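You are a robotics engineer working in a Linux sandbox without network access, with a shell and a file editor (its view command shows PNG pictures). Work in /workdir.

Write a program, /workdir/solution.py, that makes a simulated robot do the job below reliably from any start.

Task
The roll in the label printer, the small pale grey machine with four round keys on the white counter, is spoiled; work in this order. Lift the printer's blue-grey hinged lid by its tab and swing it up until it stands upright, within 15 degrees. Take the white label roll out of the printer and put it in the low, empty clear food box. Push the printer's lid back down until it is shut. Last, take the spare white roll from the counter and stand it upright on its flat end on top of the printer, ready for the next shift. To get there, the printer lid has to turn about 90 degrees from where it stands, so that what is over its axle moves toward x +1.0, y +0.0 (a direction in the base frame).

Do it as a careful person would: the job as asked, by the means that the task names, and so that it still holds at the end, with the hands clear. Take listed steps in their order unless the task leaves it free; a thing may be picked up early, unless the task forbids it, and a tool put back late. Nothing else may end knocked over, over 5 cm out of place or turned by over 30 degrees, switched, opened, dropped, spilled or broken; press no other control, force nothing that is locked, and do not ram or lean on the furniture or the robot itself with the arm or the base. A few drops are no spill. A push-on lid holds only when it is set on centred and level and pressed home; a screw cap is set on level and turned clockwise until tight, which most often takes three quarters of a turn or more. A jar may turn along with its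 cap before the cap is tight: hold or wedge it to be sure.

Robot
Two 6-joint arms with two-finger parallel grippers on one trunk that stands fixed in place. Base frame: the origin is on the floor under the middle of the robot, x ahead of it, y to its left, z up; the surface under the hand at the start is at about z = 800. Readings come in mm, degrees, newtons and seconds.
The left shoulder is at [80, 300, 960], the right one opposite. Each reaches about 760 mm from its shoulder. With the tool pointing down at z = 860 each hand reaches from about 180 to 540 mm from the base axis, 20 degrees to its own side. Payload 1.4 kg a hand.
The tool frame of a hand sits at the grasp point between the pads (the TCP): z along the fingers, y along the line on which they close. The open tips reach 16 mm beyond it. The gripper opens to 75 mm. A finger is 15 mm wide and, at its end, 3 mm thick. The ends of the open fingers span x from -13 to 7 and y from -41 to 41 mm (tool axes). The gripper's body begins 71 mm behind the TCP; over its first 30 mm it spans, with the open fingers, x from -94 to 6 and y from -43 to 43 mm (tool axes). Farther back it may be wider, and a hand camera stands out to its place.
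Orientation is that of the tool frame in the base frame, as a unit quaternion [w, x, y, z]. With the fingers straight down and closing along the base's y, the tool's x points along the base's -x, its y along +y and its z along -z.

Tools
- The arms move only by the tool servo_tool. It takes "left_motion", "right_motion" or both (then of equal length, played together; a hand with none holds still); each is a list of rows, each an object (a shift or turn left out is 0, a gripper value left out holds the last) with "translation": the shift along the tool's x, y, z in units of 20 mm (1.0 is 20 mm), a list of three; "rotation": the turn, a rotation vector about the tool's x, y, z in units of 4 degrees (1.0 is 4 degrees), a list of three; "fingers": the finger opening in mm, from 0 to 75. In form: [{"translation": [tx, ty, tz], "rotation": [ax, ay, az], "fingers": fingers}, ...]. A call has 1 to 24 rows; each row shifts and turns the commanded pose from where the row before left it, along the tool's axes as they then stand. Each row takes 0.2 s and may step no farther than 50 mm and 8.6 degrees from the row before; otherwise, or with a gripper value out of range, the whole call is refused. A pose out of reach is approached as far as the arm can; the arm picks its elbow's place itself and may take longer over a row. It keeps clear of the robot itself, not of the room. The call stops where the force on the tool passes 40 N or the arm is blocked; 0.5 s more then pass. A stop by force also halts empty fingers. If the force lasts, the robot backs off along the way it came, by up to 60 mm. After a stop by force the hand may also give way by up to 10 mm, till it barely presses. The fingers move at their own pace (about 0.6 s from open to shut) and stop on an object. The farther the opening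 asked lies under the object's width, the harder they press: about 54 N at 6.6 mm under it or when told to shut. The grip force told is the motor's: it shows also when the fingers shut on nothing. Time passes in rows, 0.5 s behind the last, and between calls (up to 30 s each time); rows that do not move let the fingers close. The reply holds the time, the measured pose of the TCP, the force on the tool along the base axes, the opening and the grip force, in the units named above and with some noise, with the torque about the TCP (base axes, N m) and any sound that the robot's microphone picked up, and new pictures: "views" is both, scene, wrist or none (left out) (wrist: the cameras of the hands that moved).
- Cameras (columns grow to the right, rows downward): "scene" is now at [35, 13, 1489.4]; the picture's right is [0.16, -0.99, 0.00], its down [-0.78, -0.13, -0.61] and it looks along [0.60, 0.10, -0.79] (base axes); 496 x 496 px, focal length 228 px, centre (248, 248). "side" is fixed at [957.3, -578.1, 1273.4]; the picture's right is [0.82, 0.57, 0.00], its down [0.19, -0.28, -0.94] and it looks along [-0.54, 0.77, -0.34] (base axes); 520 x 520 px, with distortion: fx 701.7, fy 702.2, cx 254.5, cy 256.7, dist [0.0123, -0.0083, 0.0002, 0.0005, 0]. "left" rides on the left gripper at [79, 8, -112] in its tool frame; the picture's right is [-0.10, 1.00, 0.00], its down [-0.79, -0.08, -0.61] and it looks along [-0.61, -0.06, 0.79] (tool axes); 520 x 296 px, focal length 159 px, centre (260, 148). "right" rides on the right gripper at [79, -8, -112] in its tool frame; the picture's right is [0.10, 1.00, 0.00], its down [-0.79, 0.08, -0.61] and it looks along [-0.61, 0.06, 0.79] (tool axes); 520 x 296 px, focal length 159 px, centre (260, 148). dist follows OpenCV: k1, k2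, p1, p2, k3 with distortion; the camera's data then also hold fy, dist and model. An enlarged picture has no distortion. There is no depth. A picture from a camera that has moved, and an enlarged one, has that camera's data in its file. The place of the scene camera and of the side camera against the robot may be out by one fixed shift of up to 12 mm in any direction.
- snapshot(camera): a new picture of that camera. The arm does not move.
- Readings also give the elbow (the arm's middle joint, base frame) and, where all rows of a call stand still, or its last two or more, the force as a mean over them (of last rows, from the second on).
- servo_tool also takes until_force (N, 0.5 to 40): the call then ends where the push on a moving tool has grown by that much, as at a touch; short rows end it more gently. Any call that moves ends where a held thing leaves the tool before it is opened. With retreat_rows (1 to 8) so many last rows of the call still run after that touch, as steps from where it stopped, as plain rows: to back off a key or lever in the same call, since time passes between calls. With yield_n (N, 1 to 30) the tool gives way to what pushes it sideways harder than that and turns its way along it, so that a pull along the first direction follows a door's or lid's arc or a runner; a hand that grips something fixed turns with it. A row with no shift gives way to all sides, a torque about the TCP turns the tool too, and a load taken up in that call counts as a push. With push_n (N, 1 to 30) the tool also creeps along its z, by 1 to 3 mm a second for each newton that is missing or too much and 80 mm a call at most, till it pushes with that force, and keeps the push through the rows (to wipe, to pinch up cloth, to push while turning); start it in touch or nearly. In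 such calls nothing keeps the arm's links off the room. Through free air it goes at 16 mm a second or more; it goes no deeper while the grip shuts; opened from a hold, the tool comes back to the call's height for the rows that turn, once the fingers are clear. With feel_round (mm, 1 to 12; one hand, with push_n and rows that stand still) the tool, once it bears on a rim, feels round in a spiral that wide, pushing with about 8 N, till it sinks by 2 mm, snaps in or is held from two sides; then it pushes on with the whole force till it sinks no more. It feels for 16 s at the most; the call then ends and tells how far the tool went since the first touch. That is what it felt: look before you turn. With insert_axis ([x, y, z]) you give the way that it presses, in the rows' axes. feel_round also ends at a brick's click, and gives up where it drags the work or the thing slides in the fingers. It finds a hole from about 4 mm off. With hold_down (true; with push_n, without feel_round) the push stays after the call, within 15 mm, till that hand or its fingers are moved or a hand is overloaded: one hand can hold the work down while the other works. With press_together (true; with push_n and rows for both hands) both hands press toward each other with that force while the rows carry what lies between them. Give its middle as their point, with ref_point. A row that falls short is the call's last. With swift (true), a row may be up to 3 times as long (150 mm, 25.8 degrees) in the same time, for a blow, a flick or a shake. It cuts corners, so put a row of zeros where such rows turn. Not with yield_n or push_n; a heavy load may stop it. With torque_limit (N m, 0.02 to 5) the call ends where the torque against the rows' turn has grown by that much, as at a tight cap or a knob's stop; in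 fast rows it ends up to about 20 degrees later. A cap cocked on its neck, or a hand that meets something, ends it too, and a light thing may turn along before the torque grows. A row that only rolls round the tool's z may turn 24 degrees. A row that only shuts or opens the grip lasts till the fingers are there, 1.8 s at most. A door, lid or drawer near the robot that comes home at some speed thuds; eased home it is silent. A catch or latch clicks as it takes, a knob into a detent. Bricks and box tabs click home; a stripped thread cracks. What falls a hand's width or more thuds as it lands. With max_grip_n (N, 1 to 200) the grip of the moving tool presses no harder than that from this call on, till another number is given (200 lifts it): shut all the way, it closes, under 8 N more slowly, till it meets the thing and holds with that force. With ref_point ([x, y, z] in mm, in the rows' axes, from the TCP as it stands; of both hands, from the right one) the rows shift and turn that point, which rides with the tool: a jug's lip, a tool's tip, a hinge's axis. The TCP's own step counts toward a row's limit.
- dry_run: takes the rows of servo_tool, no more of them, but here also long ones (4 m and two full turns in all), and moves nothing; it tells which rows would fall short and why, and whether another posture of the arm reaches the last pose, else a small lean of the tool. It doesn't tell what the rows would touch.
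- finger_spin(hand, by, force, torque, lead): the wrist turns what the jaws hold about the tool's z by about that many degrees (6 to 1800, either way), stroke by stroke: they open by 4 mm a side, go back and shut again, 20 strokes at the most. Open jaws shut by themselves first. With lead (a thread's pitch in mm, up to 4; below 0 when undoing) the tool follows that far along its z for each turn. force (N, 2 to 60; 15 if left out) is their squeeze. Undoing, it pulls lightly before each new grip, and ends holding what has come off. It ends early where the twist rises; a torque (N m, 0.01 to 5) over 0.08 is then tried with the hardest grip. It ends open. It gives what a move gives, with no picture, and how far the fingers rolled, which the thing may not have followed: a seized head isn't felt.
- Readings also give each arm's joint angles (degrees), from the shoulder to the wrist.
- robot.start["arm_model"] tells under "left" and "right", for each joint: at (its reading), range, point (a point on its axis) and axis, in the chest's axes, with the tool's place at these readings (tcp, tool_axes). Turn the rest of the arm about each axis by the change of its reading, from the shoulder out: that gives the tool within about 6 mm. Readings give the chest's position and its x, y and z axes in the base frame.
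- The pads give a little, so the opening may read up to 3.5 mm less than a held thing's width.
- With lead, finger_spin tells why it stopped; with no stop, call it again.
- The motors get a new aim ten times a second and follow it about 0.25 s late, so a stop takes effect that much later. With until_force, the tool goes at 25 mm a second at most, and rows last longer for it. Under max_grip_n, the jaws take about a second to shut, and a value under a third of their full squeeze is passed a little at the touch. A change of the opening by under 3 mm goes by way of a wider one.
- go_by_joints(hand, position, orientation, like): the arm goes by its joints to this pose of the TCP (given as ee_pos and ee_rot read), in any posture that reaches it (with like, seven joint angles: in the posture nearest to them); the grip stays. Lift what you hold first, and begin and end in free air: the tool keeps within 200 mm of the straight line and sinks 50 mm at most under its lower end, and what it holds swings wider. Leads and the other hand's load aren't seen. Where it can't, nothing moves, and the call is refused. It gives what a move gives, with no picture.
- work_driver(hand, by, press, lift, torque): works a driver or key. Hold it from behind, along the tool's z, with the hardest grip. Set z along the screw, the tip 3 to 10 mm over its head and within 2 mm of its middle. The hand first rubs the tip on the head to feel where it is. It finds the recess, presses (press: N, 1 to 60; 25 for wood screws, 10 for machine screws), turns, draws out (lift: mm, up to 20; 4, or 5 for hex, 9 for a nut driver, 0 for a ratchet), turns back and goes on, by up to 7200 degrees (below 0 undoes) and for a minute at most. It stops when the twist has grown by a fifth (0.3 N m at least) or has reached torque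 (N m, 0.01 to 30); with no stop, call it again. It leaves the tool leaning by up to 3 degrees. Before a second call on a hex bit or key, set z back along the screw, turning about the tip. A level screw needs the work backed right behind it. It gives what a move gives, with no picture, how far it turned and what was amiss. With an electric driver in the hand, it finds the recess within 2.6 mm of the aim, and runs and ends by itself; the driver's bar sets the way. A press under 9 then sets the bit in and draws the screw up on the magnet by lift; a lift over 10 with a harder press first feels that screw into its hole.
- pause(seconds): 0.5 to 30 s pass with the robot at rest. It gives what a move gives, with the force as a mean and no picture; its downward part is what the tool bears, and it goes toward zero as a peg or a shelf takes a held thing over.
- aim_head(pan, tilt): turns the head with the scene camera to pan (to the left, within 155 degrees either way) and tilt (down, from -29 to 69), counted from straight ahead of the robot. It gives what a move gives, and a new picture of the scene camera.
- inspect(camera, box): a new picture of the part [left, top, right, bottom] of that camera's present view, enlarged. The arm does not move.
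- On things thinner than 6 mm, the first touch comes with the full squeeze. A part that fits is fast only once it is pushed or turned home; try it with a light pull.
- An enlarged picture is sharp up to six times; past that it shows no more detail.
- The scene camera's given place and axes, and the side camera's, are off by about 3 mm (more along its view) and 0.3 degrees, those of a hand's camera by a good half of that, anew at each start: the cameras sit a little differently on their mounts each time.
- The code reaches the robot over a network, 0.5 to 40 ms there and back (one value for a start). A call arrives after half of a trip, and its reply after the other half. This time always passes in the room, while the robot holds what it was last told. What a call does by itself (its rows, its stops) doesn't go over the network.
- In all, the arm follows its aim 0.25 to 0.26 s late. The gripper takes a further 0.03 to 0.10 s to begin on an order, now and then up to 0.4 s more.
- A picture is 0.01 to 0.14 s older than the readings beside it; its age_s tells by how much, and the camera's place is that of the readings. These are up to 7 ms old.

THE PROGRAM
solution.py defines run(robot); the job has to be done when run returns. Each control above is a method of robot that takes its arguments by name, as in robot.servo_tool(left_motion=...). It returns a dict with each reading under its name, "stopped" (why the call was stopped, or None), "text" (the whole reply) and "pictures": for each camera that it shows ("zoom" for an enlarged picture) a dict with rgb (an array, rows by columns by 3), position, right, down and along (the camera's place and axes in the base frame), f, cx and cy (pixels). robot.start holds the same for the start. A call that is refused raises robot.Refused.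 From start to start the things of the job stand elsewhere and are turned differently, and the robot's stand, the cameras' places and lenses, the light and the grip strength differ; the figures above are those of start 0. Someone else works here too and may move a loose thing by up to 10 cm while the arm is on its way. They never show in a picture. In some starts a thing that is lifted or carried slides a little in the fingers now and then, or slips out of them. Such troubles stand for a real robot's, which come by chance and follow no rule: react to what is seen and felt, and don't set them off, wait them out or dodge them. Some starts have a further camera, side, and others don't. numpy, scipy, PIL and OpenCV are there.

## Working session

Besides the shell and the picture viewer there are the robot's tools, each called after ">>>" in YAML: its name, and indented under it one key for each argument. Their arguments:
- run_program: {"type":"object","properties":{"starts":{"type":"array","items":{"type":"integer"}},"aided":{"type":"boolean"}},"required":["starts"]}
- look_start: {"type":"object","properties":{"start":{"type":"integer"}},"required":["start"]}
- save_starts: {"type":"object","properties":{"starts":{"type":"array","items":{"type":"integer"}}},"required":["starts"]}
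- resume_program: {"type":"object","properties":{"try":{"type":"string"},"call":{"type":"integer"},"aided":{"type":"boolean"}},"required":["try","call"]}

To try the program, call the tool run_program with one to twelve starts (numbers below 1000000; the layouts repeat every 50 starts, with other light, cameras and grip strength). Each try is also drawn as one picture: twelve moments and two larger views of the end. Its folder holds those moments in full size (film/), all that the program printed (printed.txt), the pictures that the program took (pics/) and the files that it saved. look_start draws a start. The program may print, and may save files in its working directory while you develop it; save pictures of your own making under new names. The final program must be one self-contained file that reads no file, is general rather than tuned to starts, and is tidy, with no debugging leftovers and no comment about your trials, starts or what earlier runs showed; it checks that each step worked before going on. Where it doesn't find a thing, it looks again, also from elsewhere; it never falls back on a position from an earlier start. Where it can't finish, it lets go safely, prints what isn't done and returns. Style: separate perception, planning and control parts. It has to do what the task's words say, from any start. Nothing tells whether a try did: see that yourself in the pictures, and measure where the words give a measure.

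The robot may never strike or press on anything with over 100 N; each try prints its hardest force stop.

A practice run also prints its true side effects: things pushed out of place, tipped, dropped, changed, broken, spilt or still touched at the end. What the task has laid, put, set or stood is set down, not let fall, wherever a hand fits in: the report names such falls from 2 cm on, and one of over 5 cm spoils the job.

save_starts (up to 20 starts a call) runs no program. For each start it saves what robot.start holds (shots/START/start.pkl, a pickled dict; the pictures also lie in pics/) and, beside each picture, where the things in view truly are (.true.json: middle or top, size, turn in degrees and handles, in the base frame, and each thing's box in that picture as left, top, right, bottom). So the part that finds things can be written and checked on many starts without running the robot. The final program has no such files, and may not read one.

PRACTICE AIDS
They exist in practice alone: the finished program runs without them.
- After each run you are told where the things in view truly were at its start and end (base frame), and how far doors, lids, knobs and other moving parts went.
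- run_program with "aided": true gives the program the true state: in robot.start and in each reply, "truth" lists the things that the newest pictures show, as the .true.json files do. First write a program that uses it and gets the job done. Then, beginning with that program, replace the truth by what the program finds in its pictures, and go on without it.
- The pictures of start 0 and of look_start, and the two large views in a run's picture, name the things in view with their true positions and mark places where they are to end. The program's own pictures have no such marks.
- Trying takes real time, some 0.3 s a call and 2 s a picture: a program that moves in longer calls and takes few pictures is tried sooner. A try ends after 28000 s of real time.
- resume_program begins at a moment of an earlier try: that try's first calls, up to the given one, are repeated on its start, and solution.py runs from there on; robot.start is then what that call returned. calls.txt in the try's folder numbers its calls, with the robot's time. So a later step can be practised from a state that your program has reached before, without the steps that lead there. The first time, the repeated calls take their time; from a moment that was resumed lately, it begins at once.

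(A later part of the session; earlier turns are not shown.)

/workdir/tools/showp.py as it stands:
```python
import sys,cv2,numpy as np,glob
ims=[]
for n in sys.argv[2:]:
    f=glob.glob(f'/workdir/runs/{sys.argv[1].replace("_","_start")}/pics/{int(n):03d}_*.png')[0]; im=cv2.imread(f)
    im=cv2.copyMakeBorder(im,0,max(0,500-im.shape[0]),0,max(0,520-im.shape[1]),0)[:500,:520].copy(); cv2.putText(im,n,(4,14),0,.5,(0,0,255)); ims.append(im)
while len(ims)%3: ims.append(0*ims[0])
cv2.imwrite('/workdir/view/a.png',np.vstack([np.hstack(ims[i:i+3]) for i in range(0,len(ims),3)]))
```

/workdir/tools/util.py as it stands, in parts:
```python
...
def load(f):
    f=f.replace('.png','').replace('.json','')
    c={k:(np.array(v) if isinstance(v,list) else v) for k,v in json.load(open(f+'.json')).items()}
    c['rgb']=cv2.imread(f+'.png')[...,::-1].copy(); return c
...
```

>>> run_program:
  starts: [1094,1099,1053,1054,1055,1057,1058,1059,1060,1061,1062,1064]

```text
start 1094: the program ran to its end; ended at 480 s after 204 calls; force stops 0; side effects: none; picture: runs/030_start1094/film.png
truly, at the start (base frame, mm): printer lid middle [514.0, -103.0, 889.0], turned to -0.0 degrees (shut 0.0, open 105.0); sample box middle [586.0, 236.0, 830.0], turned 11.0 degrees; label roll middle [440.0, -323.0, 829.0], turned 33.0 degrees; label printer middle [476.0, -51.0, 842.0], turned -143.0 degrees; label printer cord middle [469.0, -244.0, 844.0]; label printer plug middle [472.0, -244.0, 821.0], turned -90.0 degrees; ink pad middle [650.0, -380.0, 808.0], turned -90.0 degrees; print key middle [395.0, -37.0, 887.0], slid to -0.0 (shut 0.0, open 2.0); rubber stamp middle [650.0, -240.0, 839.0], turned -90.0 degrees; biscuit price key middle [485.0, 30.0,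 887.0], slid to -0.0 (shut 0.0, open 2.0); sweets price key middle [425.0, -15.0, 887.0], slid to -0.0 (shut 0.0, open 2.0); rusk price key middle [455.0, 8.0, 887.0], slid to -0.0 (shut 0.0, open 2.0); left counter drawer middle [570.0, 110.0, 645.0], slid to 0.0 (shut 0.0, open 380.0); scan key middle [565.0, 610.0, 829.0], slid to -0.0 (shut 0.0, open 2.0); empty roll core middle [725.0, -195.0, 808.0], turned -150.0 degrees; shop scale tare button middle [746.0, 210.0, 864.0], slid to -0.0 (shut 0.0, open 2.0)
truly, at the end (base frame, mm): printer lid middle [514.0, -102.0, 890.0], turned to -0.0 degrees (shut 0.0, open 105.0); label roll middle [569.0, 240.0, 831.0], turned -69.0 degrees; sample box middle [586.0, 240.0, 830.0], turned 12.0 degrees; label roll middle [516.0, -98.0, 920.0], turned -18.0 degrees; label printer middle [475.0, -51.0, 843.0], turned -143.0 degrees; label printer cord middle [502.0, -253.0, 840.0]; label printer plug middle [491.0, -250.0, 819.0], turned -99.0 degrees; scan key middle [565.0, 610.0, 829.0], slid to -0.0 (shut 0.0, open 2.0); price checker middle [580.0, 610.0, 814.0], turned -90.0 degrees
truly, parts that move: printer lid turns from 0 (shut) to 105 (open) degrees: -0 at the start, -0 to 92.8 on the way, -0 at the end; print key slides from 0 (shut) to 2 (open) mm: -0 at the start, -0 to -0 on the way, -0 at the end; biscuit price key slides from 0 (shut) to 2 (open) mm: -0 at the start, -0 to -0 on the way, -0 at the end; sweets price key slides from 0 (shut) to 2 (open) mm: -0 at the start, -0 to -0 on the way, -0 at the end; rusk price key slides from 0 (shut) to 2 (open) mm: -0 at the start, -0 to -0 on the way, -0 at the end; left counter drawer slides from 0 (shut) to 380 (open) mm: 0 at the start, 0 to 0 on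 the way, 0 at the end; scan key slides from 0 (shut) to 2 (open) mm: -0 at the start, -0 to -0 on the way, -0 at the end; shop scale tare button slides from 0 (shut) to 2 (open) mm: -0 at the start, -0 to -0 on the way, -0 at the end
Done.

start 1099: the program ran to its end; ended at 754 s after 296 calls; force stops 0; side effects: none; picture: runs/030_start1099/film.png
truly, at the start (base frame, mm): printer lid middle [492.0, -6.0, 889.0], turned to -0.0 degrees (shut 0.0, open 105.0); sample box middle [578.0, 365.0, 830.0], turned 105.0 degrees; label roll middle [423.0, -134.0, 829.0], turned 23.0 degrees; label printer middle [475.0, 56.0, 842.0], turned -165.0 degrees; label printer cord middle [423.0, -126.0, 842.0]; sweets price key middle [441.0, 109.0, 887.0], slid to -0.0 (shut 0.0, open 2.0); rusk price key middle [477.0, 118.0, 887.0], slid to -0.0 (shut 0.0, open 2.0); print key middle [405.0, 99.0, 887.0], slid to -0.0 (shut 0.0, open 2.0); ink pad middle [600.0, -280.0, 808.0], turned -90.0 degrees; biscuit price key middle [514.0, 128.0, 887.0], slid to -0.0 (shut 0.0, open 2.0); label printer plug middle [475.0, -94.0, 821.0], turned -91.0 degrees; rubber stamp middle [600.0, -140.0, 839.0], turned -90.0 degrees; left counter drawer middle [520.0, 210.0, 645.0], slid to 0.0 (shut 0.0, open 380.0); shop scale tare button middle [696.0, 310.0, 864.0], slid to -0.0 (shut 0.0, open 2.0); old price card middle [697.0, -290.0, 800.0], turned -90.0 degrees; right counter drawer middle [520.0, -470.0, 645.0], slid to 0.0 (shut 0.0, open 380.0)
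truly, at the end (base frame, mm): printer lid middle [492.0, -6.0, 889.0], turned to -0.0 degrees (shut 0.0, open 105.0); label roll middle [576.0, 363.0, 831.0], turned 16.0 degrees; sample box middle [578.0, 365.0, 830.0], turned 105.0 degrees; label roll middle [493.0, -7.0, 919.0], turned -21.0 degrees; label printer middle [475.0, 56.0, 842.0], turned -165.0 degrees; microfibre cloth middle [521.0, -631.0, 803.0], its own corners [[355.0, -461.0, 803.0], [353.0, -785.0, 804.0], [676.0, -793.0, 803.0], [678.0, -470.0, 805.0]], 100% lying open; label printer cord middle [442.0, -133.0, 834.0]; print key middle [405.0, 99.0, 887.0], slid to -0.0 (shut 0.0, open 2.0); sweets price key middle [441.0, 109.0, 887.0], slid to -0.0 (shut 0.0, open 2.0); ink pad middle [600.0, -280.0, 808.0], turned -90.0 degrees; rusk price key middle [477.0, 119.0, 887.0], slid to -0.0 (shut 0.0, open 2.0); price checker middle [530.0, 710.0, 814.0], turned -90.0 degrees; biscuit price key middle [514.0, 128.0, 887.0], slid to -0.0 (shut 0.0, open 2.0)
truly, parts that move: printer lid turns from 0 (shut) to 105 (open) degrees: -0 at the start, -0 to 87.5 on the way, -0 at the end; sweets price key slides from 0 (shut) to 2 (open) mm: -0 at the start, -0 to -0 on the way, -0 at the end; rusk price key slides from 0 (shut) to 2 (open) mm: -0 at the start, -0 to -0 on the way, -0 at the end; print key slides from 0 (shut) to 2 (open) mm: -0 at the start, -0 to -0 on the way, -0 at the end; biscuit price key slides from 0 (shut) to 2 (open) mm: -0 at the start, -0 to -0 on the way, -0 at the end; left counter drawer slides from 0 (shut) to 380 (open) mm: 0 at the start, 0 to 0 on the way, 0 at the end; shop scale tare button slides from 0 (shut) to 2 (open) mm: -0 at the start, -0 to -0 on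 the way, -0 at the end; right counter drawer slides from 0 (shut) to 380 (open) mm: 0 at the start, 0 to 0 on the way, 0 at the end
Looking again: the right hand closed to 58 mm instead of 54 mm.
Looking again: the right hand closed to 58 mm instead of 54 mm.
Looking again: the left hand closed to 60 mm instead of 54 mm.
Done.

start 1053: the program ran to its end; ended at 451 s after 193 calls; force stops 0; side effects: none; picture: runs/030_start1053/film.png
truly, at the start (base frame, mm): printer lid middle [546.0, -5.0, 889.0], turned to -0.0 degrees (shut 0.0, open 105.0); sample box middle [561.0, 231.0, 830.0], turned 74.0 degrees; label roll middle [519.0, -187.0, 829.0], turned -152.0 degrees; label printer middle [482.0, -6.0, 842.0], turned -89.0 degrees; ink pad middle [600.0, -330.0, 808.0], turned -90.0 degrees; print key middle [423.0, -64.0, 887.0], slid to -0.0 (shut 0.0, open 2.0); rubber stamp middle [600.0, -190.0, 839.0], turned -90.0 degrees; biscuit price key middle [421.0, 48.0, 887.0], slid to -0.0 (shut 0.0, open 2.0); sweets price key middle [422.0, -27.0, 887.0], slid to -0.0 (shut 0.0, open 2.0); rusk price key middle [422.0, 11.0, 887.0], slid to -0.0 (shut 0.0, open 2.0); shop scale tare button middle [696.0, 260.0, 864.0], slid to -0.0 (shut 0.0, open 2.0); left counter drawer middle [520.0, 160.0, 645.0], slid to 0.0 (shut 0.0, open 380.0); old price card middle [697.0, -340.0, 800.0], turned -90.0 degrees; empty roll core middle [674.0, -145.0, 808.0], turned -135.0 degrees; right counter drawer middle [520.0, -520.0, 645.0], slid to 0.0 (shut 0.0, open 380.0); label printer cord middle [700.0, -113.0, 820.0]
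truly, at the end (base frame, mm): printer lid middle [546.0, -5.0, 889.0], turned to -0.0 degrees (shut 0.0, open 105.0); label roll middle [568.0, 236.0, 831.0], turned -23.0 degrees; sample box middle [561.0, 231.0, 830.0], turned 74.0 degrees; label roll middle [545.0, 0.0, 919.0], turned 156.0 degrees; label printer middle [482.0, -6.0, 842.0], turned -89.0 degrees; scan key middle [515.0, 660.0, 829.0], slid to -0.0 (shut 0.0, open 2.0); ink pad middle [600.0, -330.0, 808.0], turned -90.0 degrees; price checker middle [530.0, 660.0, 814.0], turned -90.0 degrees; microfibre cloth middle [521.0, -681.0, 803.0], its own corners [[355.0, -511.0, 803.0], [353.0, -835.0, 804.0], [676.0, -843.0, 803.0], [678.0, -520.0, 805.0]], 100% lying open; print key middle [423.0, -64.0, 887.0], slid to -0.0 (shut 0.0, open 2.0)
truly, parts that move: printer lid turns from 0 (shut) to 105 (open) degrees: -0 at the start, -0 to 90.1 on the way, -0 at the end; print key slides from 0 (shut) to 2 (open) mm: -0 at the start, -0 to -0 on the way, -0 at the end; biscuit price key slides from 0 (shut) to 2 (open) mm: -0 at the start, -0 to -0 on the way, -0 at the end; sweets price key slides from 0 (shut) to 2 (open) mm: -0 at the start, -0 to -0 on the way, -0 at the end; rusk price key slides from 0 (shut) to 2 (open) mm: -0 at the start, -0 to -0 on the way, -0 at the end; shop scale tare button slides from 0 (shut) to 2 (open) mm: -0 at the start, -0 to -0 on the way, -0 at the end; left counter drawer slides from 0 (shut) to 380 (open) mm: 0 at the start, 0 to 0 on the way, 0 at the end; right counter drawer slides from 0 (shut) to 380 (open) mm: 0 at the start, 0 to 0 on the way, 0 at the end
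Done.

start 1054: the program ran to its end; ended at 406 s after 175 calls; force stops 0; side effects: none; picture: runs/030_start1054/film.png
truly, at the start (base frame, mm): printer lid middle [542.0, 20.0, 889.0], turned to -0.0 degrees (shut 0.0, open 105.0); sample box middle [459.0, 386.0, 830.0], turned 40.0 degrees; label roll middle [534.0, -211.0, 829.0], turned -60.0 degrees; label printer middle [477.0, 20.0, 842.0], turned -90.0 degrees; ink pad middle [600.0, -330.0, 808.0], turned -90.0 degrees; biscuit price key middle [418.0, 76.0, 887.0], slid to -0.0 (shut 0.0, open 2.0); rubber stamp middle [600.0, -190.0, 839.0], turned -90.0 degrees; rusk price key middle [418.0, 39.0, 887.0], slid to -0.0 (shut 0.0, open 2.0); print key middle [418.0, -36.0, 887.0], slid to -0.0 (shut 0.0, open 2.0); sweets price key middle [418.0, 1.0, 887.0], slid to -0.0 (shut 0.0, open 2.0); shop scale tare button middle [696.0, 260.0, 864.0], slid to -0.0 (shut 0.0, open 2.0); left counter drawer middle [520.0, 160.0, 645.0], slid to 0.0 (shut 0.0, open 380.0); old price card middle [697.0, -340.0, 800.0], turned -90.0 degrees; empty roll core middle [675.0, -145.0, 808.0], turned -150.0 degrees; right counter drawer middle [520.0, -520.0, 645.0], slid to 0.0 (shut 0.0, open 380.0); label printer cord middle [694.0, -99.0, 812.0]
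truly, at the end (base frame, mm): printer lid middle [542.0, 20.0, 889.0], turned to -0.0 degrees (shut 0.0, open 105.0); label roll middle [459.0, 386.0, 831.0], turned 129.0 degrees; sample box middle [459.0, 386.0, 830.0], turned 40.0 degrees; label roll middle [543.0, 22.0, 919.0], turned -38.0 degrees; label printer middle [478.0, 20.0, 842.0], turned -90.0 degrees; scan key middle [515.0, 660.0, 829.0], slid to -0.0 (shut 0.0, open 2.0); microfibre cloth middle [521.0, -681.0, 803.0], its own corners [[355.0, -511.0, 803.0], [353.0, -835.0, 804.0], [676.0, -843.0, 803.0], [678.0, -520.0, 805.0]], 100% lying open; price checker middle [530.0, 660.0, 814.0], turned -90.0 degrees; ink pad middle [600.0, -330.0, 808.0], turned -90.0 degrees; biscuit price key middle [418.0, 76.0, 887.0], slid to -0.0 (shut 0.0, open 2.0)
truly, parts that move: printer lid turns from 0 (shut) to 105 (open) degrees: -0 at the start, -0 to 87.8 on the way, -0 at the end; biscuit price key slides from 0 (shut) to 2 (open) mm: -0 at the start, -0 to -0 on the way, -0 at the end; rusk price key slides from 0 (shut) to 2 (open) mm: -0 at the start, -0 to -0 on the way, -0 at the end; print key slides from 0 (shut) to 2 (open) mm: -0 at the start, -0 to -0 on the way, -0 at the end; sweets price key slides from 0 (shut) to 2 (open) mm: -0 at the start, -0 to -0 on the way, -0 at the end; shop scale tare button slides from 0 (shut) to 2 (open) mm: -0 at the start, -0 to -0 on the way, -0 at the end; left counter drawer slides from 0 (shut) to 380 (open) mm: 0 at the start, 0 to 0 on the way, 0 at the end; right counter drawer slides from 0 (shut) to 380 (open) mm: 0 at the start, 0 to 0 on the way, 0 at the end
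Done.

start 1055: the program ran to its end; ended at 367 s after 168 calls; force stops 0; side effects: none; picture: runs/030_start1055/film.png
truly, at the start (base frame, mm): printer lid middle [564.0, 13.0, 889.0], turned to -0.0 degrees (shut 0.0, open 105.0); sample box middle [477.0, 318.0, 830.0], turned -56.0 degrees; label roll middle [470.0, -345.0, 829.0], turned -87.0 degrees; label printer middle [503.0, -7.0, 842.0], turned -72.0 degrees; print key middle [464.0, -79.0, 887.0], slid to -0.0 (shut 0.0, open 2.0); ink pad middle [650.0, -380.0, 808.0], turned -90.0 degrees; sweets price key middle [453.0, -43.0, 887.0], slid to -0.0 (shut 0.0, open 2.0); rubber stamp middle [650.0, -240.0, 839.0], turned -90.0 degrees; biscuit price key middle [429.0, 28.0, 887.0], slid to -0.0 (shut 0.0, open 2.0); rusk price key middle [441.0, -8.0, 887.0], slid to -0.0 (shut 0.0, open 2.0); scan key middle [565.0, 610.0, 829.0], slid to -0.0 (shut 0.0, open 2.0); empty roll core middle [725.0, -195.0, 808.0], turned -150.0 degrees; left counter drawer middle [570.0, 110.0, 645.0], slid to 0.0 (shut 0.0, open 380.0); shop scale tare button middle [746.0, 210.0, 864.0], slid to -0.0 (shut 0.0, open 2.0); price checker middle [580.0, 610.0, 814.0], turned -90.0 degrees; old price card middle [747.0, -390.0, 800.0], turned -90.0 degrees
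truly, at the end (base frame, mm): printer lid middle [564.0, 13.0, 889.0], turned to -0.0 degrees (shut 0.0, open 105.0); label roll middle [477.0, 317.0, 831.0], turned 119.0 degrees; sample box middle [477.0, 318.0, 830.0], turned -56.0 degrees; label roll middle [566.0, 13.0, 919.0], turned -55.0 degrees; label printer middle [503.0, -7.0, 842.0], turned -72.0 degrees; scan key middle [565.0, 610.0, 829.0], slid to -0.0 (shut 0.0, open 2.0); price checker middle [580.0, 610.0, 814.0], turned -90.0 degrees; ink pad middle [650.0, -380.0, 808.0], turned -90.0 degrees; print key middle [464.0, -79.0, 887.0], slid to -0.0 (shut 0.0, open 2.0)
truly, parts that move: printer lid turns from 0 (shut) to 105 (open) degrees: -0 at the start, -0 to 90.6 on the way, -0 at the end; print key slides from 0 (shut) to 2 (open) mm: -0 at the start, -0 to -0 on the way, -0 at the end; sweets price key slides from 0 (shut) to 2 (open) mm: -0 at the start, -0 to -0 on the way, -0 at the end; biscuit price key slides from 0 (shut) to 2 (open) mm: -0 at the start, -0 to -0 on the way, -0 at the end; rusk price key slides from 0 (shut) to 2 (open) mm: -0 at the start, -0 to -0 on the way, -0 at the end; scan key slides from 0 (shut) to 2 (open) mm: -0 at the start, -0 to -0 on the way, -0 at the end; left counter drawer slides from 0 (shut) to 380 (open) mm: 0 at the start, 0 to 0 on the way, 0 at the end; shop scale tare button slides from 0 (shut) to 2 (open) mm: -0 at the start, -0 to -0 on the way, -0 at the end
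Done.

start 1057: the program ran to its end; ended at 387 s after 169 calls; force stops 0; side effects: none; picture: runs/030_start1057/film.png
truly, at the start (base frame, mm): printer lid middle [471.0, 31.0, 889.0], turned to -0.0 degrees (shut 0.0, open 105.0); sample box middle [455.0, 243.0, 830.0], turned -41.0 degrees; label roll middle [511.0, -230.0, 829.0], turned -109.0 degrees; label printer middle [452.0, -31.0, 842.0], turned -17.0 degrees; sweets price key middle [453.0, -93.0, 887.0], slid to -0.0 (shut 0.0, open 2.0); ink pad middle [600.0, -380.0, 808.0], turned -90.0 degrees; print key middle [489.0, -104.0, 887.0], slid to -0.0 (shut 0.0, open 2.0); rusk price key middle [417.0, -83.0, 887.0], slid to -0.0 (shut 0.0, open 2.0); rubber stamp middle [600.0, -240.0, 839.0], turned -90.0 degrees; biscuit price key middle [382.0, -72.0, 887.0], slid to -0.0 (shut 0.0, open 2.0); empty roll core middle [675.0, -195.0, 808.0], turned -150.0 degrees; shop scale tare button middle [696.0, 210.0, 864.0], slid to -0.0 (shut 0.0, open 2.0); old price card middle [697.0, -390.0, 800.0], turned -90.0 degrees; left counter drawer middle [520.0, 110.0, 645.0], slid to 0.0 (shut 0.0, open 380.0); scan key middle [515.0, 610.0, 829.0], slid to -0.0 (shut 0.0, open 2.0); price checker middle [530.0, 610.0, 814.0], turned -90.0 degrees
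truly, at the end (base frame, mm): printer lid middle [471.0, 31.0, 889.0], turned to -0.0 degrees (shut 0.0, open 105.0); label roll middle [446.0, 243.0, 831.0], turned 48.0 degrees; sample box middle [454.0, 242.0, 830.0], turned -41.0 degrees; label roll middle [473.0, 33.0, 919.0], turned -65.0 degrees; label printer middle [452.0, -31.0, 842.0], turned -17.0 degrees; scan key middle [515.0, 610.0, 829.0], slid to -0.0 (shut 0.0, open 2.0); price checker middle [530.0, 610.0, 814.0], turned -90.0 degrees; ink pad middle [600.0, -380.0, 808.0], turned -90.0 degrees; biscuit price key middle [382.0, -72.0, 887.0], slid to -0.0 (shut 0.0, open 2.0); rusk price key middle [417.0, -83.0, 887.0], slid to -0.0 (shut 0.0, open 2.0); sweets price key middle [453.0, -93.0, 887.0], slid to -0.0 (shut 0.0, open 2.0); print key middle [489.0, -104.0, 887.0], slid to -0.0 (shut 0.0, open 2.0); rubber stamp middle [600.0, -240.0, 839.0], turned -90.0 degrees; microfibre cloth middle [521.0, -731.0, 803.0], its own corners [[355.0, -561.0, 803.0], [353.0, -885.0, 804.0], [676.0, -893.0, 803.0], [678.0, -570.0, 805.0]], 100% lying open
truly, parts that move: printer lid turns from 0 (shut) to 105 (open) degrees: -0 at the start, -0 to 88.3 on the way, -0 at the end; sweets price key slides from 0 (shut) to 2 (open) mm: -0 at the start, -0 to -0 on the way, -0 at the end; print key slides from 0 (shut) to 2 (open) mm: -0 at the start, -0 to -0 on the way, -0 at the end; rusk price key slides from 0 (shut) to 2 (open) mm: -0 at the start, -0 to -0 on the way, -0 at the end; biscuit price key slides from 0 (shut) to 2 (open) mm: -0 at the start, -0 to -0 on the way, -0 at the end; shop scale tare button slides from 0 (shut) to 2 (open) mm: -0 at the start, -0 to -0 on the way, -0 at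 the end; left counter drawer slides from 0 (shut) to 380 (open) mm: 0 at the start, 0 to 0 on the way, 0 at the end; scan key slides from 0 (shut) to 2 (open) mm: -0 at the start, -0 to -0 on the way, -0 at the end
Done.

start 1058: the program ran to its end; ended at 384 s after 174 calls; force stops 0; side effects: none; picture: runs/030_start1058/film.png
truly, at the start (base frame, mm): printer lid middle [525.0, 19.0, 889.0], turned to -0.0 degrees (shut 0.0, open 105.0); sample box middle [475.0, 398.0, 830.0], turned 26.0 degrees; label roll middle [456.0, -252.0, 829.0], turned 49.0 degrees; label printer middle [461.0, 10.0, 842.0], turned -83.0 degrees; ink pad middle [600.0, -330.0, 808.0], turned -90.0 degrees; rubber stamp middle [600.0, -190.0, 839.0], turned -90.0 degrees; biscuit price key middle [395.0, 59.0, 887.0], slid to -0.0 (shut 0.0, open 2.0); print key middle [409.0, -53.0, 887.0], slid to -0.0 (shut 0.0, open 2.0); rusk price key middle [399.0, 22.0, 887.0], slid to -0.0 (shut 0.0, open 2.0); sweets price key middle [404.0, -16.0, 887.0], slid to -0.0 (shut 0.0, open 2.0); shop scale tare button middle [696.0, 260.0, 864.0], slid to -0.0 (shut 0.0, open 2.0); left counter drawer middle [520.0, 160.0, 645.0], slid to 0.0 (shut 0.0, open 380.0); old price card middle [697.0, -340.0, 800.0], turned -90.0 degrees; empty roll core middle [675.0, -145.0, 808.0], turned -150.0 degrees; right counter drawer middle [520.0, -520.0, 645.0], slid to 0.0 (shut 0.0, open 380.0); label printer cord middle [689.0, -94.0, 812.0]
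truly, at the end (base frame, mm): printer lid middle [525.0, 18.0, 889.0], turned to -0.0 degrees (shut 0.0, open 105.0); label roll middle [476.0, 399.0, 831.0], turned 125.0 degrees; sample box middle [474.0, 400.0, 830.0], turned 27.0 degrees; label roll middle [523.0, 18.0, 919.0], turned 69.0 degrees; label printer middle [461.0, 10.0, 842.0], turned -83.0 degrees; scan key middle [515.0, 660.0, 829.0], slid to -0.0 (shut 0.0, open 2.0); price checker middle [530.0, 660.0, 814.0], turned -90.0 degrees; ink pad middle [600.0, -330.0, 808.0], turned -90.0 degrees; microfibre cloth middle [521.0, -681.0, 803.0], its own corners [[355.0, -511.0, 803.0], [353.0, -835.0, 804.0], [676.0, -843.0, 803.0], [678.0, -520.0, 805.0]], 100% lying open; biscuit price key middle [395.0, 59.0, 887.0], slid to -0.0 (shut 0.0, open 2.0); print key middle [409.0, -53.0, 887.0], slid to -0.0 (shut 0.0, open 2.0)
truly, parts that move: printer lid turns from 0 (shut) to 105 (open) degrees: -0 at the start, -0 to 88.3 on the way, -0 at the end; biscuit price key slides from 0 (shut) to 2 (open) mm: -0 at the start, -0 to -0 on the way, -0 at the end; print key slides from 0 (shut) to 2 (open) mm: -0 at the start, -0 to -0 on the way, -0 at the end; rusk price key slides from 0 (shut) to 2 (open) mm: -0 at the start, -0 to -0 on the way, -0 at the end; sweets price key slides from 0 (shut) to 2 (open) mm: -0 at the start, -0 to -0 on the way, -0 at the end; shop scale tare button slides from 0 (shut) to 2 (open) mm: -0 at the start, -0 to -0 on the way, -0 at the end; left counter drawer slides from 0 (shut) to 380 (open) mm: 0 at the start, 0 to 0 on the way, 0 at the end; right counter drawer slides from 0 (shut) to 380 (open) mm: 0 at the start, 0 to 0 on the way, 0 at the end
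Looking again: the spare roll is not where it was.
Done.

start 1059: the program ran to its end; ended at 354 s after 166 calls; force stops 0; side effects: none; picture: runs/030_start1059/film.png
truly, at the start (base frame, mm): printer lid middle [491.0, 62.0, 889.0], turned to -0.0 degrees (shut 0.0, open 105.0); sample box middle [473.0, 274.0, 830.0], turned -49.0 degrees; label roll middle [472.0, -134.0, 829.0], turned -149.0 degrees; label printer middle [427.0, 58.0, 842.0], turned -87.0 degrees; ink pad middle [550.0, -280.0, 808.0], turned -90.0 degrees; biscuit price key middle [364.0, 111.0, 887.0], slid to -0.0 (shut 0.0, open 2.0); rusk price key middle [366.0, 74.0, 887.0], slid to -0.0 (shut 0.0, open 2.0); rubber stamp middle [550.0, -140.0, 839.0], turned -90.0 degrees; shop scale tare button middle [646.0, 310.0, 864.0], slid to -0.0 (shut 0.0, open 2.0); sweets price key middle [368.0, 36.0, 887.0], slid to -0.0 (shut 0.0, open 2.0); old price card middle [647.0, -290.0, 800.0], turned -90.0 degrees; left counter drawer middle [470.0, 210.0, 645.0], slid to 0.0 (shut 0.0, open 380.0); print key middle [370.0, -1.0, 887.0], slid to -0.0 (shut 0.0, open 2.0); right counter drawer middle [470.0, -470.0, 645.0], slid to 0.0 (shut 0.0, open 380.0); empty roll core middle [625.0, -95.0, 808.0], turned -150.0 degrees; sweets scoop middle [720.0, -290.0, 821.0], turned -90.0 degrees
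truly, at the end (base frame, mm): printer lid middle [491.0, 62.0, 889.0], turned to -0.0 degrees (shut 0.0, open 105.0); label roll middle [469.0, 274.0, 831.0], turned 42.0 degrees; sample box middle [473.0, 274.0, 830.0], turned -49.0 degrees; label roll middle [491.0, 61.0, 919.0], turned 176.0 degrees; label printer middle [427.0, 58.0, 842.0], turned -87.0 degrees; microfibre cloth middle [471.0, -631.0, 803.0], its own corners [[305.0, -461.0, 803.0], [303.0, -785.0, 804.0], [626.0, -793.0, 803.0], [628.0, -470.0, 805.0]], 100% lying open; biscuit price key middle [364.0, 111.0, 887.0], slid to -0.0 (shut 0.0, open 2.0); scan key middle [465.0, 710.0, 829.0], slid to -0.0 (shut 0.0, open 2.0); ink pad middle [550.0, -280.0, 808.0], turned -90.0 degrees; rusk price key middle [366.0, 74.0, 887.0], slid to -0.0 (shut 0.0, open 2.0); price checker middle [480.0, 710.0, 814.0], turned -90.0 degrees; right counter drawer middle [470.0, -470.0, 645.0], slid to 0.0 (shut 0.0, open 380.0); sweets price key middle [368.0, 36.0, 887.0], slid to -0.0 (shut 0.0, open 2.0)
truly, parts that move: printer lid turns from 0 (shut) to 105 (open) degrees: -0 at the start, -0 to 88.9 on the way, -0 at the end; biscuit price key slides from 0 (shut) to 2 (open) mm: -0 at the start, -0 to -0 on the way, -0 at the end; rusk price key slides from 0 (shut) to 2 (open) mm: -0 at the start, -0 to -0 on the way, -0 at the end; shop scale tare button slides from 0 (shut) to 2 (open) mm: -0 at the start, -0 to -0 on the way, -0 at the end; sweets price key slides from 0 (shut) to 2 (open) mm: -0 at the start, -0 to -0 on the way, -0 at the end; left counter drawer slides from 0 (shut) to 380 (open) mm: 0 at the start, 0 to 0 on the way, 0 at the end; print key slides from 0 (shut) to 2 (open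) mm: -0 at the start, -0 to -0 on the way, -0 at the end; right counter drawer slides from 0 (shut) to 380 (open) mm: 0 at the start, 0 to 0 on the way, 0 at the end
Done.

start 1060: the program ran to its end; ended at 427 s after 194 calls; force stops 0; side effects: none; picture: runs/030_start1060/film.png
truly, at the start (base frame, mm): printer lid middle [598.0, -115.0, 889.0], turned to -0.0 degrees (shut 0.0, open 105.0); sample box middle [490.0, 251.0, 830.0], turned -21.0 degrees; label roll middle [602.0, -279.0, 829.0], turned -3.0 degrees; label printer middle [535.0, -125.0, 842.0], turned -81.0 degrees; print key middle [485.0, -190.0, 887.0], slid to -0.0 (shut 0.0, open 2.0); sweets price key middle [479.0, -153.0, 887.0], slid to -0.0 (shut 0.0, open 2.0); rusk price key middle [473.0, -116.0, 887.0], slid to -0.0 (shut 0.0, open 2.0); biscuit price key middle [467.0, -79.0, 887.0], slid to -0.0 (shut 0.0, open 2.0); rubber stamp middle [700.0, -290.0, 839.0], turned -90.0 degrees; ink pad middle [700.0, -430.0, 808.0], turned -90.0 degrees; scan key middle [615.0, 560.0, 829.0], slid to -0.0 (shut 0.0, open 2.0); price checker middle [630.0, 560.0, 814.0], turned -90.0 degrees; empty roll core middle [774.0, -245.0, 808.0], turned 87.0 degrees; label printer cord middle [776.0, -200.0, 812.0]; left counter drawer middle [620.0, 60.0, 645.0], slid to 0.0 (shut 0.0, open 380.0); shop scale tare button middle [796.0, 160.0, 864.0], slid to -0.0 (shut 0.0, open 2.0)
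truly, at the end (base frame, mm): printer lid middle [598.0, -115.0, 889.0], turned to -0.0 degrees (shut 0.0, open 105.0); label roll middle [493.0, 250.0, 831.0], turned -110.0 degrees; sample box middle [490.0, 251.0, 830.0], turned -21.0 degrees; label roll middle [600.0, -116.0, 919.0], turned 7.0 degrees; label printer middle [535.0, -125.0, 842.0], turned -81.0 degrees; print key middle [485.0, -190.0, 887.0], slid to -0.0 (shut 0.0, open 2.0); sweets price key middle [479.0, -153.0, 887.0], slid to -0.0 (shut 0.0, open 2.0); rusk price key middle [473.0, -116.0, 887.0], slid to -0.0 (shut 0.0, open 2.0); scan key middle [615.0, 560.0, 829.0], slid to -0.0 (shut 0.0, open 2.0); price checker middle [630.0, 560.0, 814.0], turned -90.0 degrees
truly, parts that move: printer lid turns from 0 (shut) to 105 (open) degrees: -0 at the start, -0 to 84.9 on the way, -0 at the end; print key slides from 0 (shut) to 2 (open) mm: -0 at the start, -0 to -0 on the way, -0 at the end; sweets price key slides from 0 (shut) to 2 (open) mm: -0 at the start, -0 to -0 on the way, -0 at the end; rusk price key slides from 0 (shut) to 2 (open) mm: -0 at the start, -0 to -0 on the way, -0 at the end; biscuit price key slides from 0 (shut) to 2 (open) mm: -0 at the start, -0 to -0 on the way, -0 at the end; scan key slides from 0 (shut) to 2 (open) mm: -0 at the start, -0 to -0 on the way, -0 at the end; left counter drawer slides from 0 (shut) to 380 (open) mm: 0 at the start, 0 to 0 on the way, 0 at the end; shop scale tare button slides from 0 (shut) to 2 (open) mm: -0 at the start, -0 to -0 on the way, -0 at the end
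Done.

start 1061: the program ran to its end; ended at 403 s after 179 calls; force stops 0; side effects: none; picture: runs/030_start1061/film.png
truly, at the start (base frame, mm): printer lid middle [592.0, 20.0, 889.0], turned to -0.0 degrees (shut 0.0, open 105.0); sample box middle [511.0, 334.0, 830.0], turned -122.0 degrees; label roll middle [508.0, -148.0, 829.0], turned 91.0 degrees; label printer middle [527.0, 20.0, 842.0], turned -90.0 degrees; biscuit price key middle [468.0, 76.0, 887.0], slid to -0.0 (shut 0.0, open 2.0); ink pad middle [650.0, -330.0, 808.0], turned -90.0 degrees; rusk price key middle [468.0, 39.0, 887.0], slid to -0.0 (shut 0.0, open 2.0); print key middle [468.0, -36.0, 887.0], slid to -0.0 (shut 0.0, open 2.0); rubber stamp middle [650.0, -190.0, 839.0], turned -90.0 degrees; sweets price key middle [468.0, 1.0, 887.0], slid to -0.0 (shut 0.0, open 2.0); left counter drawer middle [570.0, 160.0, 645.0], slid to 0.0 (shut 0.0, open 380.0); shop scale tare button middle [746.0, 260.0, 864.0], slid to -0.0 (shut 0.0, open 2.0); old price card middle [747.0, -340.0, 800.0], turned -90.0 degrees; right counter drawer middle [570.0, -520.0, 645.0], slid to 0.0 (shut 0.0, open 380.0); empty roll core middle [725.0, -145.0, 808.0], turned -150.0 degrees; scan key middle [565.0, 660.0, 829.0], slid to -0.0 (shut 0.0, open 2.0)
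truly, at the end (base frame, mm): printer lid middle [592.0, 20.0, 889.0], turned to -0.0 degrees (shut 0.0, open 105.0); label roll middle [512.0, 340.0, 831.0], turned -87.0 degrees; sample box middle [511.0, 334.0, 830.0], turned -122.0 degrees; label roll middle [591.0, 23.0, 919.0], turned 99.0 degrees; label printer middle [527.0, 20.0, 842.0], turned -90.0 degrees; scan key middle [565.0, 660.0, 829.0], slid to -0.0 (shut 0.0, open 2.0); price checker middle [580.0, 660.0, 814.0], turned -90.0 degrees
truly, parts that move: printer lid turns from 0 (shut) to 105 (open) degrees: -0 at the start, -0 to 91.3 on the way, -0 at the end; biscuit price key slides from 0 (shut) to 2 (open) mm: -0 at the start, -0 to -0 on the way, -0 at the end; rusk price key slides from 0 (shut) to 2 (open) mm: -0 at the start, -0 to -0 on the way, -0 at the end; print key slides from 0 (shut) to 2 (open) mm: -0 at the start, -0 to -0 on the way, -0 at the end; sweets price key slides from 0 (shut) to 2 (open) mm: -0 at the start, -0 to -0 on the way, -0 at the end; left counter drawer slides from 0 (shut) to 380 (open) mm: 0 at the start, 0 to 0 on the way, 0 at the end; shop scale tare button slides from 0 (shut) to 2 (open) mm: -0 at the start, -0 to -0 on the way, -0 at the end; right counter drawer slides from 0 (shut) to 380 (open) mm: 0 at the start, 0 to 0 on the way, 0 at the end
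Done.

start 1062: the program ran to its end; ended at 441 s after 201 calls; force stops 0; side effects: none; picture: runs/030_start1062/film.png
truly, at the start (base frame, mm): printer lid middle [473.0, -40.0, 889.0], turned to -0.0 degrees (shut 0.0, open 105.0); sample box middle [515.0, 240.0, 830.0], turned -77.0 degrees; label roll middle [417.0, -243.0, 829.0], turned 10.0 degrees; label printer middle [410.0, -30.0, 842.0], turned -99.0 degrees; ink pad middle [550.0, -330.0, 808.0], turned -90.0 degrees; rubber stamp middle [550.0, -190.0, 839.0], turned -90.0 degrees; print key middle [342.0, -77.0, 887.0], slid to -0.0 (shut 0.0, open 2.0); shop scale tare button middle [646.0, 260.0, 864.0], slid to -0.0 (shut 0.0, open 2.0); old price card middle [647.0, -340.0, 800.0], turned -90.0 degrees; biscuit price key middle [359.0, 34.0, 887.0], slid to -0.0 (shut 0.0, open 2.0); sweets price key middle [348.0, -40.0, 887.0], slid to -0.0 (shut 0.0, open 2.0); empty roll core middle [624.0, -145.0, 808.0], turned 32.0 degrees; left counter drawer middle [470.0, 160.0, 645.0], slid to 0.0 (shut 0.0, open 380.0); label printer cord middle [624.0, -121.0, 818.0]; rusk price key middle [354.0, -3.0, 887.0], slid to -0.0 (shut 0.0, open 2.0); right counter drawer middle [470.0, -520.0, 645.0], slid to 0.0 (shut 0.0, open 380.0)
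truly, at the end (base frame, mm): printer lid middle [473.0, -40.0, 889.0], turned to -0.0 degrees (shut 0.0, open 105.0); label roll middle [523.0, 245.0, 831.0], turned 18.0 degrees; sample box middle [518.0, 240.0, 830.0], turned -76.0 degrees; label roll middle [475.0, -39.0, 919.0], turned 33.0 degrees; label printer middle [410.0, -30.0, 842.0], turned -99.0 degrees; scan key middle [465.0, 660.0, 829.0], slid to -0.0 (shut 0.0, open 2.0); ink pad middle [550.0, -330.0, 808.0], turned -90.0 degrees; price checker middle [480.0, 660.0, 814.0], turned -90.0 degrees; microfibre cloth middle [471.0, -681.0, 803.0], its own corners [[305.0, -511.0, 803.0], [303.0, -835.0, 804.0], [626.0, -843.0, 803.0], [628.0, -520.0, 805.0]], 100% lying open; print key middle [342.0, -77.0, 887.0], slid to -0.0 (shut 0.0, open 2.0); right counter drawer middle [470.0, -520.0, 645.0], slid to 0.0 (shut 0.0, open 380.0); biscuit price key middle [359.0, 34.0, 887.0], slid to -0.0 (shut 0.0, open 2.0); sweets price key middle [348.0, -40.0, 887.0], slid to -0.0 (shut 0.0, open 2.0); rubber stamp middle [550.0, -190.0, 839.0], turned -90.0 degrees
truly, parts that move: printer lid turns from 0 (shut) to 105 (open) degrees: -0 at the start, -0 to 89.8 on the way, -0 at the end; print key slides from 0 (shut) to 2 (open) mm: -0 at the start, -0 to -0 on the way, -0 at the end; shop scale tare button slides from 0 (shut) to 2 (open) mm: -0 at the start, -0 to -0 on the way, -0 at the end; biscuit price key slides from 0 (shut) to 2 (open) mm: -0 at the start, -0 to -0 on the way, -0 at the end; sweets price key slides from 0 (shut) to 2 (open) mm: -0 at the start, -0 to -0 on the way, -0 at the end; left counter drawer slides from 0 (shut) to 380 (open) mm: 0 at the start, 0 to 0 on the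 way, 0 at the end; rusk price key slides from 0 (shut) to 2 (open) mm: -0 at the start, -0 to -0 on the way, -0 at the end; right counter drawer slides from 0 (shut) to 380 (open) mm: 0 at the start, 0 to 0 on the way, 0 at the end
Looking again: the right arm was stopped: stopped in row 17 (right hand): the held thing left the tool; the commanded pose is now the measured one.
Done.

start 1064: the program ran to its end; ended at 435 s after 189 calls; force stops 0; side effects: none; picture: runs/030_start1064/film.png
truly, at the start (base frame, mm): printer lid middle [596.0, 3.0, 889.0], turned to -0.0 degrees (shut 0.0, open 105.0); sample box middle [587.0, 273.0, 830.0], turned -99.0 degrees; label roll middle [491.0, -274.0, 829.0], turned -149.0 degrees; label printer middle [532.0, 2.0, 842.0], turned -89.0 degrees; ink pad middle [650.0, -280.0, 808.0], turned -90.0 degrees; biscuit price key middle [471.0, 57.0, 887.0], slid to -0.0 (shut 0.0, open 2.0); print key middle [473.0, -55.0, 887.0], slid to -0.0 (shut 0.0, open 2.0); rusk price key middle [472.0, 20.0, 887.0], slid to -0.0 (shut 0.0, open 2.0); sweets price key middle [472.0, -18.0, 887.0], slid to -0.0 (shut 0.0, open 2.0); rubber stamp middle [650.0, -140.0, 839.0], turned -90.0 degrees; left counter drawer middle [570.0, 210.0, 645.0], slid to 0.0 (shut 0.0, open 380.0); right counter drawer middle [570.0, -470.0, 645.0], slid to 0.0 (shut 0.0, open 380.0); shop scale tare button middle [746.0, 310.0, 864.0], slid to -0.0 (shut 0.0, open 2.0); old price card middle [747.0, -290.0, 800.0], turned -90.0 degrees; microfibre cloth middle [571.0, -631.0, 803.0], its own corners [[405.0, -461.0, 803.0], [403.0, -785.0, 804.0], [726.0, -793.0, 803.0], [728.0, -470.0, 805.0]], 100% lying open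; empty roll core middle [725.0, -95.0, 808.0], turned 61.0 degrees
truly, at the end (base frame, mm): printer lid middle [596.0, 3.0, 889.0], turned to -0.0 degrees (shut 0.0, open 105.0); label roll middle [595.0, 270.0, 831.0], turned 164.0 degrees; sample box middle [587.0, 273.0, 830.0], turned -99.0 degrees; label roll middle [596.0, 1.0, 919.0], turned -90.0 degrees; label printer middle [532.0, 2.0, 842.0], turned -89.0 degrees; microfibre cloth middle [571.0, -631.0, 803.0], its own corners [[405.0, -461.0, 803.0], [403.0, -785.0, 804.0], [726.0, -793.0, 803.0], [728.0, -470.0, 805.0]], 100% lying open
truly, parts that move: printer lid turns from 0 (shut) to 105 (open) degrees: -0 at the start, -0 to 90.4 on the way, -0 at the end; biscuit price key slides from 0 (shut) to 2 (open) mm: -0 at the start, -0 to -0 on the way, -0 at the end; print key slides from 0 (shut) to 2 (open) mm: -0 at the start, -0 to -0 on the way, -0 at the end; rusk price key slides from 0 (shut) to 2 (open) mm: -0 at the start, -0 to -0 on the way, -0 at the end; sweets price key slides from 0 (shut) to 2 (open) mm: -0 at the start, -0 to -0 on the way, -0 at the end; left counter drawer slides from 0 (shut) to 380 (open) mm: 0 at the start, 0 to 0 on the way, 0 at the end; right counter drawer slides from 0 (shut) to 380 (open) mm: 0 at the start, 0 to 0 on the way, 0 at the end; shop scale tare button slides from 0 (shut) to 2 (open) mm: -0 at the start, -0 to -0 on the way, -0 at the end
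Done.
```

```bash
cd /workdir; cp solution.py dev/solution_030.py; cat > tools/kinds.py <<'EOF'
import glob,json,os,sys
d='/workdir/runs/'+sys.argv[1].replace('_','_start')
print(' '.join(os.path.basename(f)[:3]+('H' if json.load(open(f))['position'][2]>1400 else 'a') for f in sorted(glob.glob(d+'/pics/*_zoom.json'))))
EOF
python3 tools/kinds.py 030_1099; python3 tools/kinds.py 030_1062
```

```text
007H 008H 009H 010H 012H 013H 014H 016H 017H 021a 025a 029a 036a 040a 044a 048H 052a 055H 075H 076H 080a 083H 099a 102H 117H 118H 119H 120H 121H 126a 130H 146H 160H 161H 162H 163H 164H 168a 172a 175a 180a 200H 201H 202H 203H 207a 211a 214a 219a 235H 236H 238H 239H 240H 241H 242H 243H 247a 250a 254a 256H 262a 284H 285H 286H 287H 291a 294a 297a 300H 305a 322a 323H 337H 338H 339H
007H 008H 009H 010H 012H 013H 015H 019a 023a 027a 034a 038a 042a 045H 049a 052H 070H 071H 076a 079H 092a 105H 106H 107H 112a 116H 135H 149H 150H 151H 152H 153H 158a 161a 164a 170a 188H 189H 190H 191H 195a 198a 201a 206a 221a 222H 235H 236H 237H
```

```bash
cd /workdir; python3 tools/showp.py 030_1099 164 203 243 287 180 219 262 305 322
```

```text
(no output)
```

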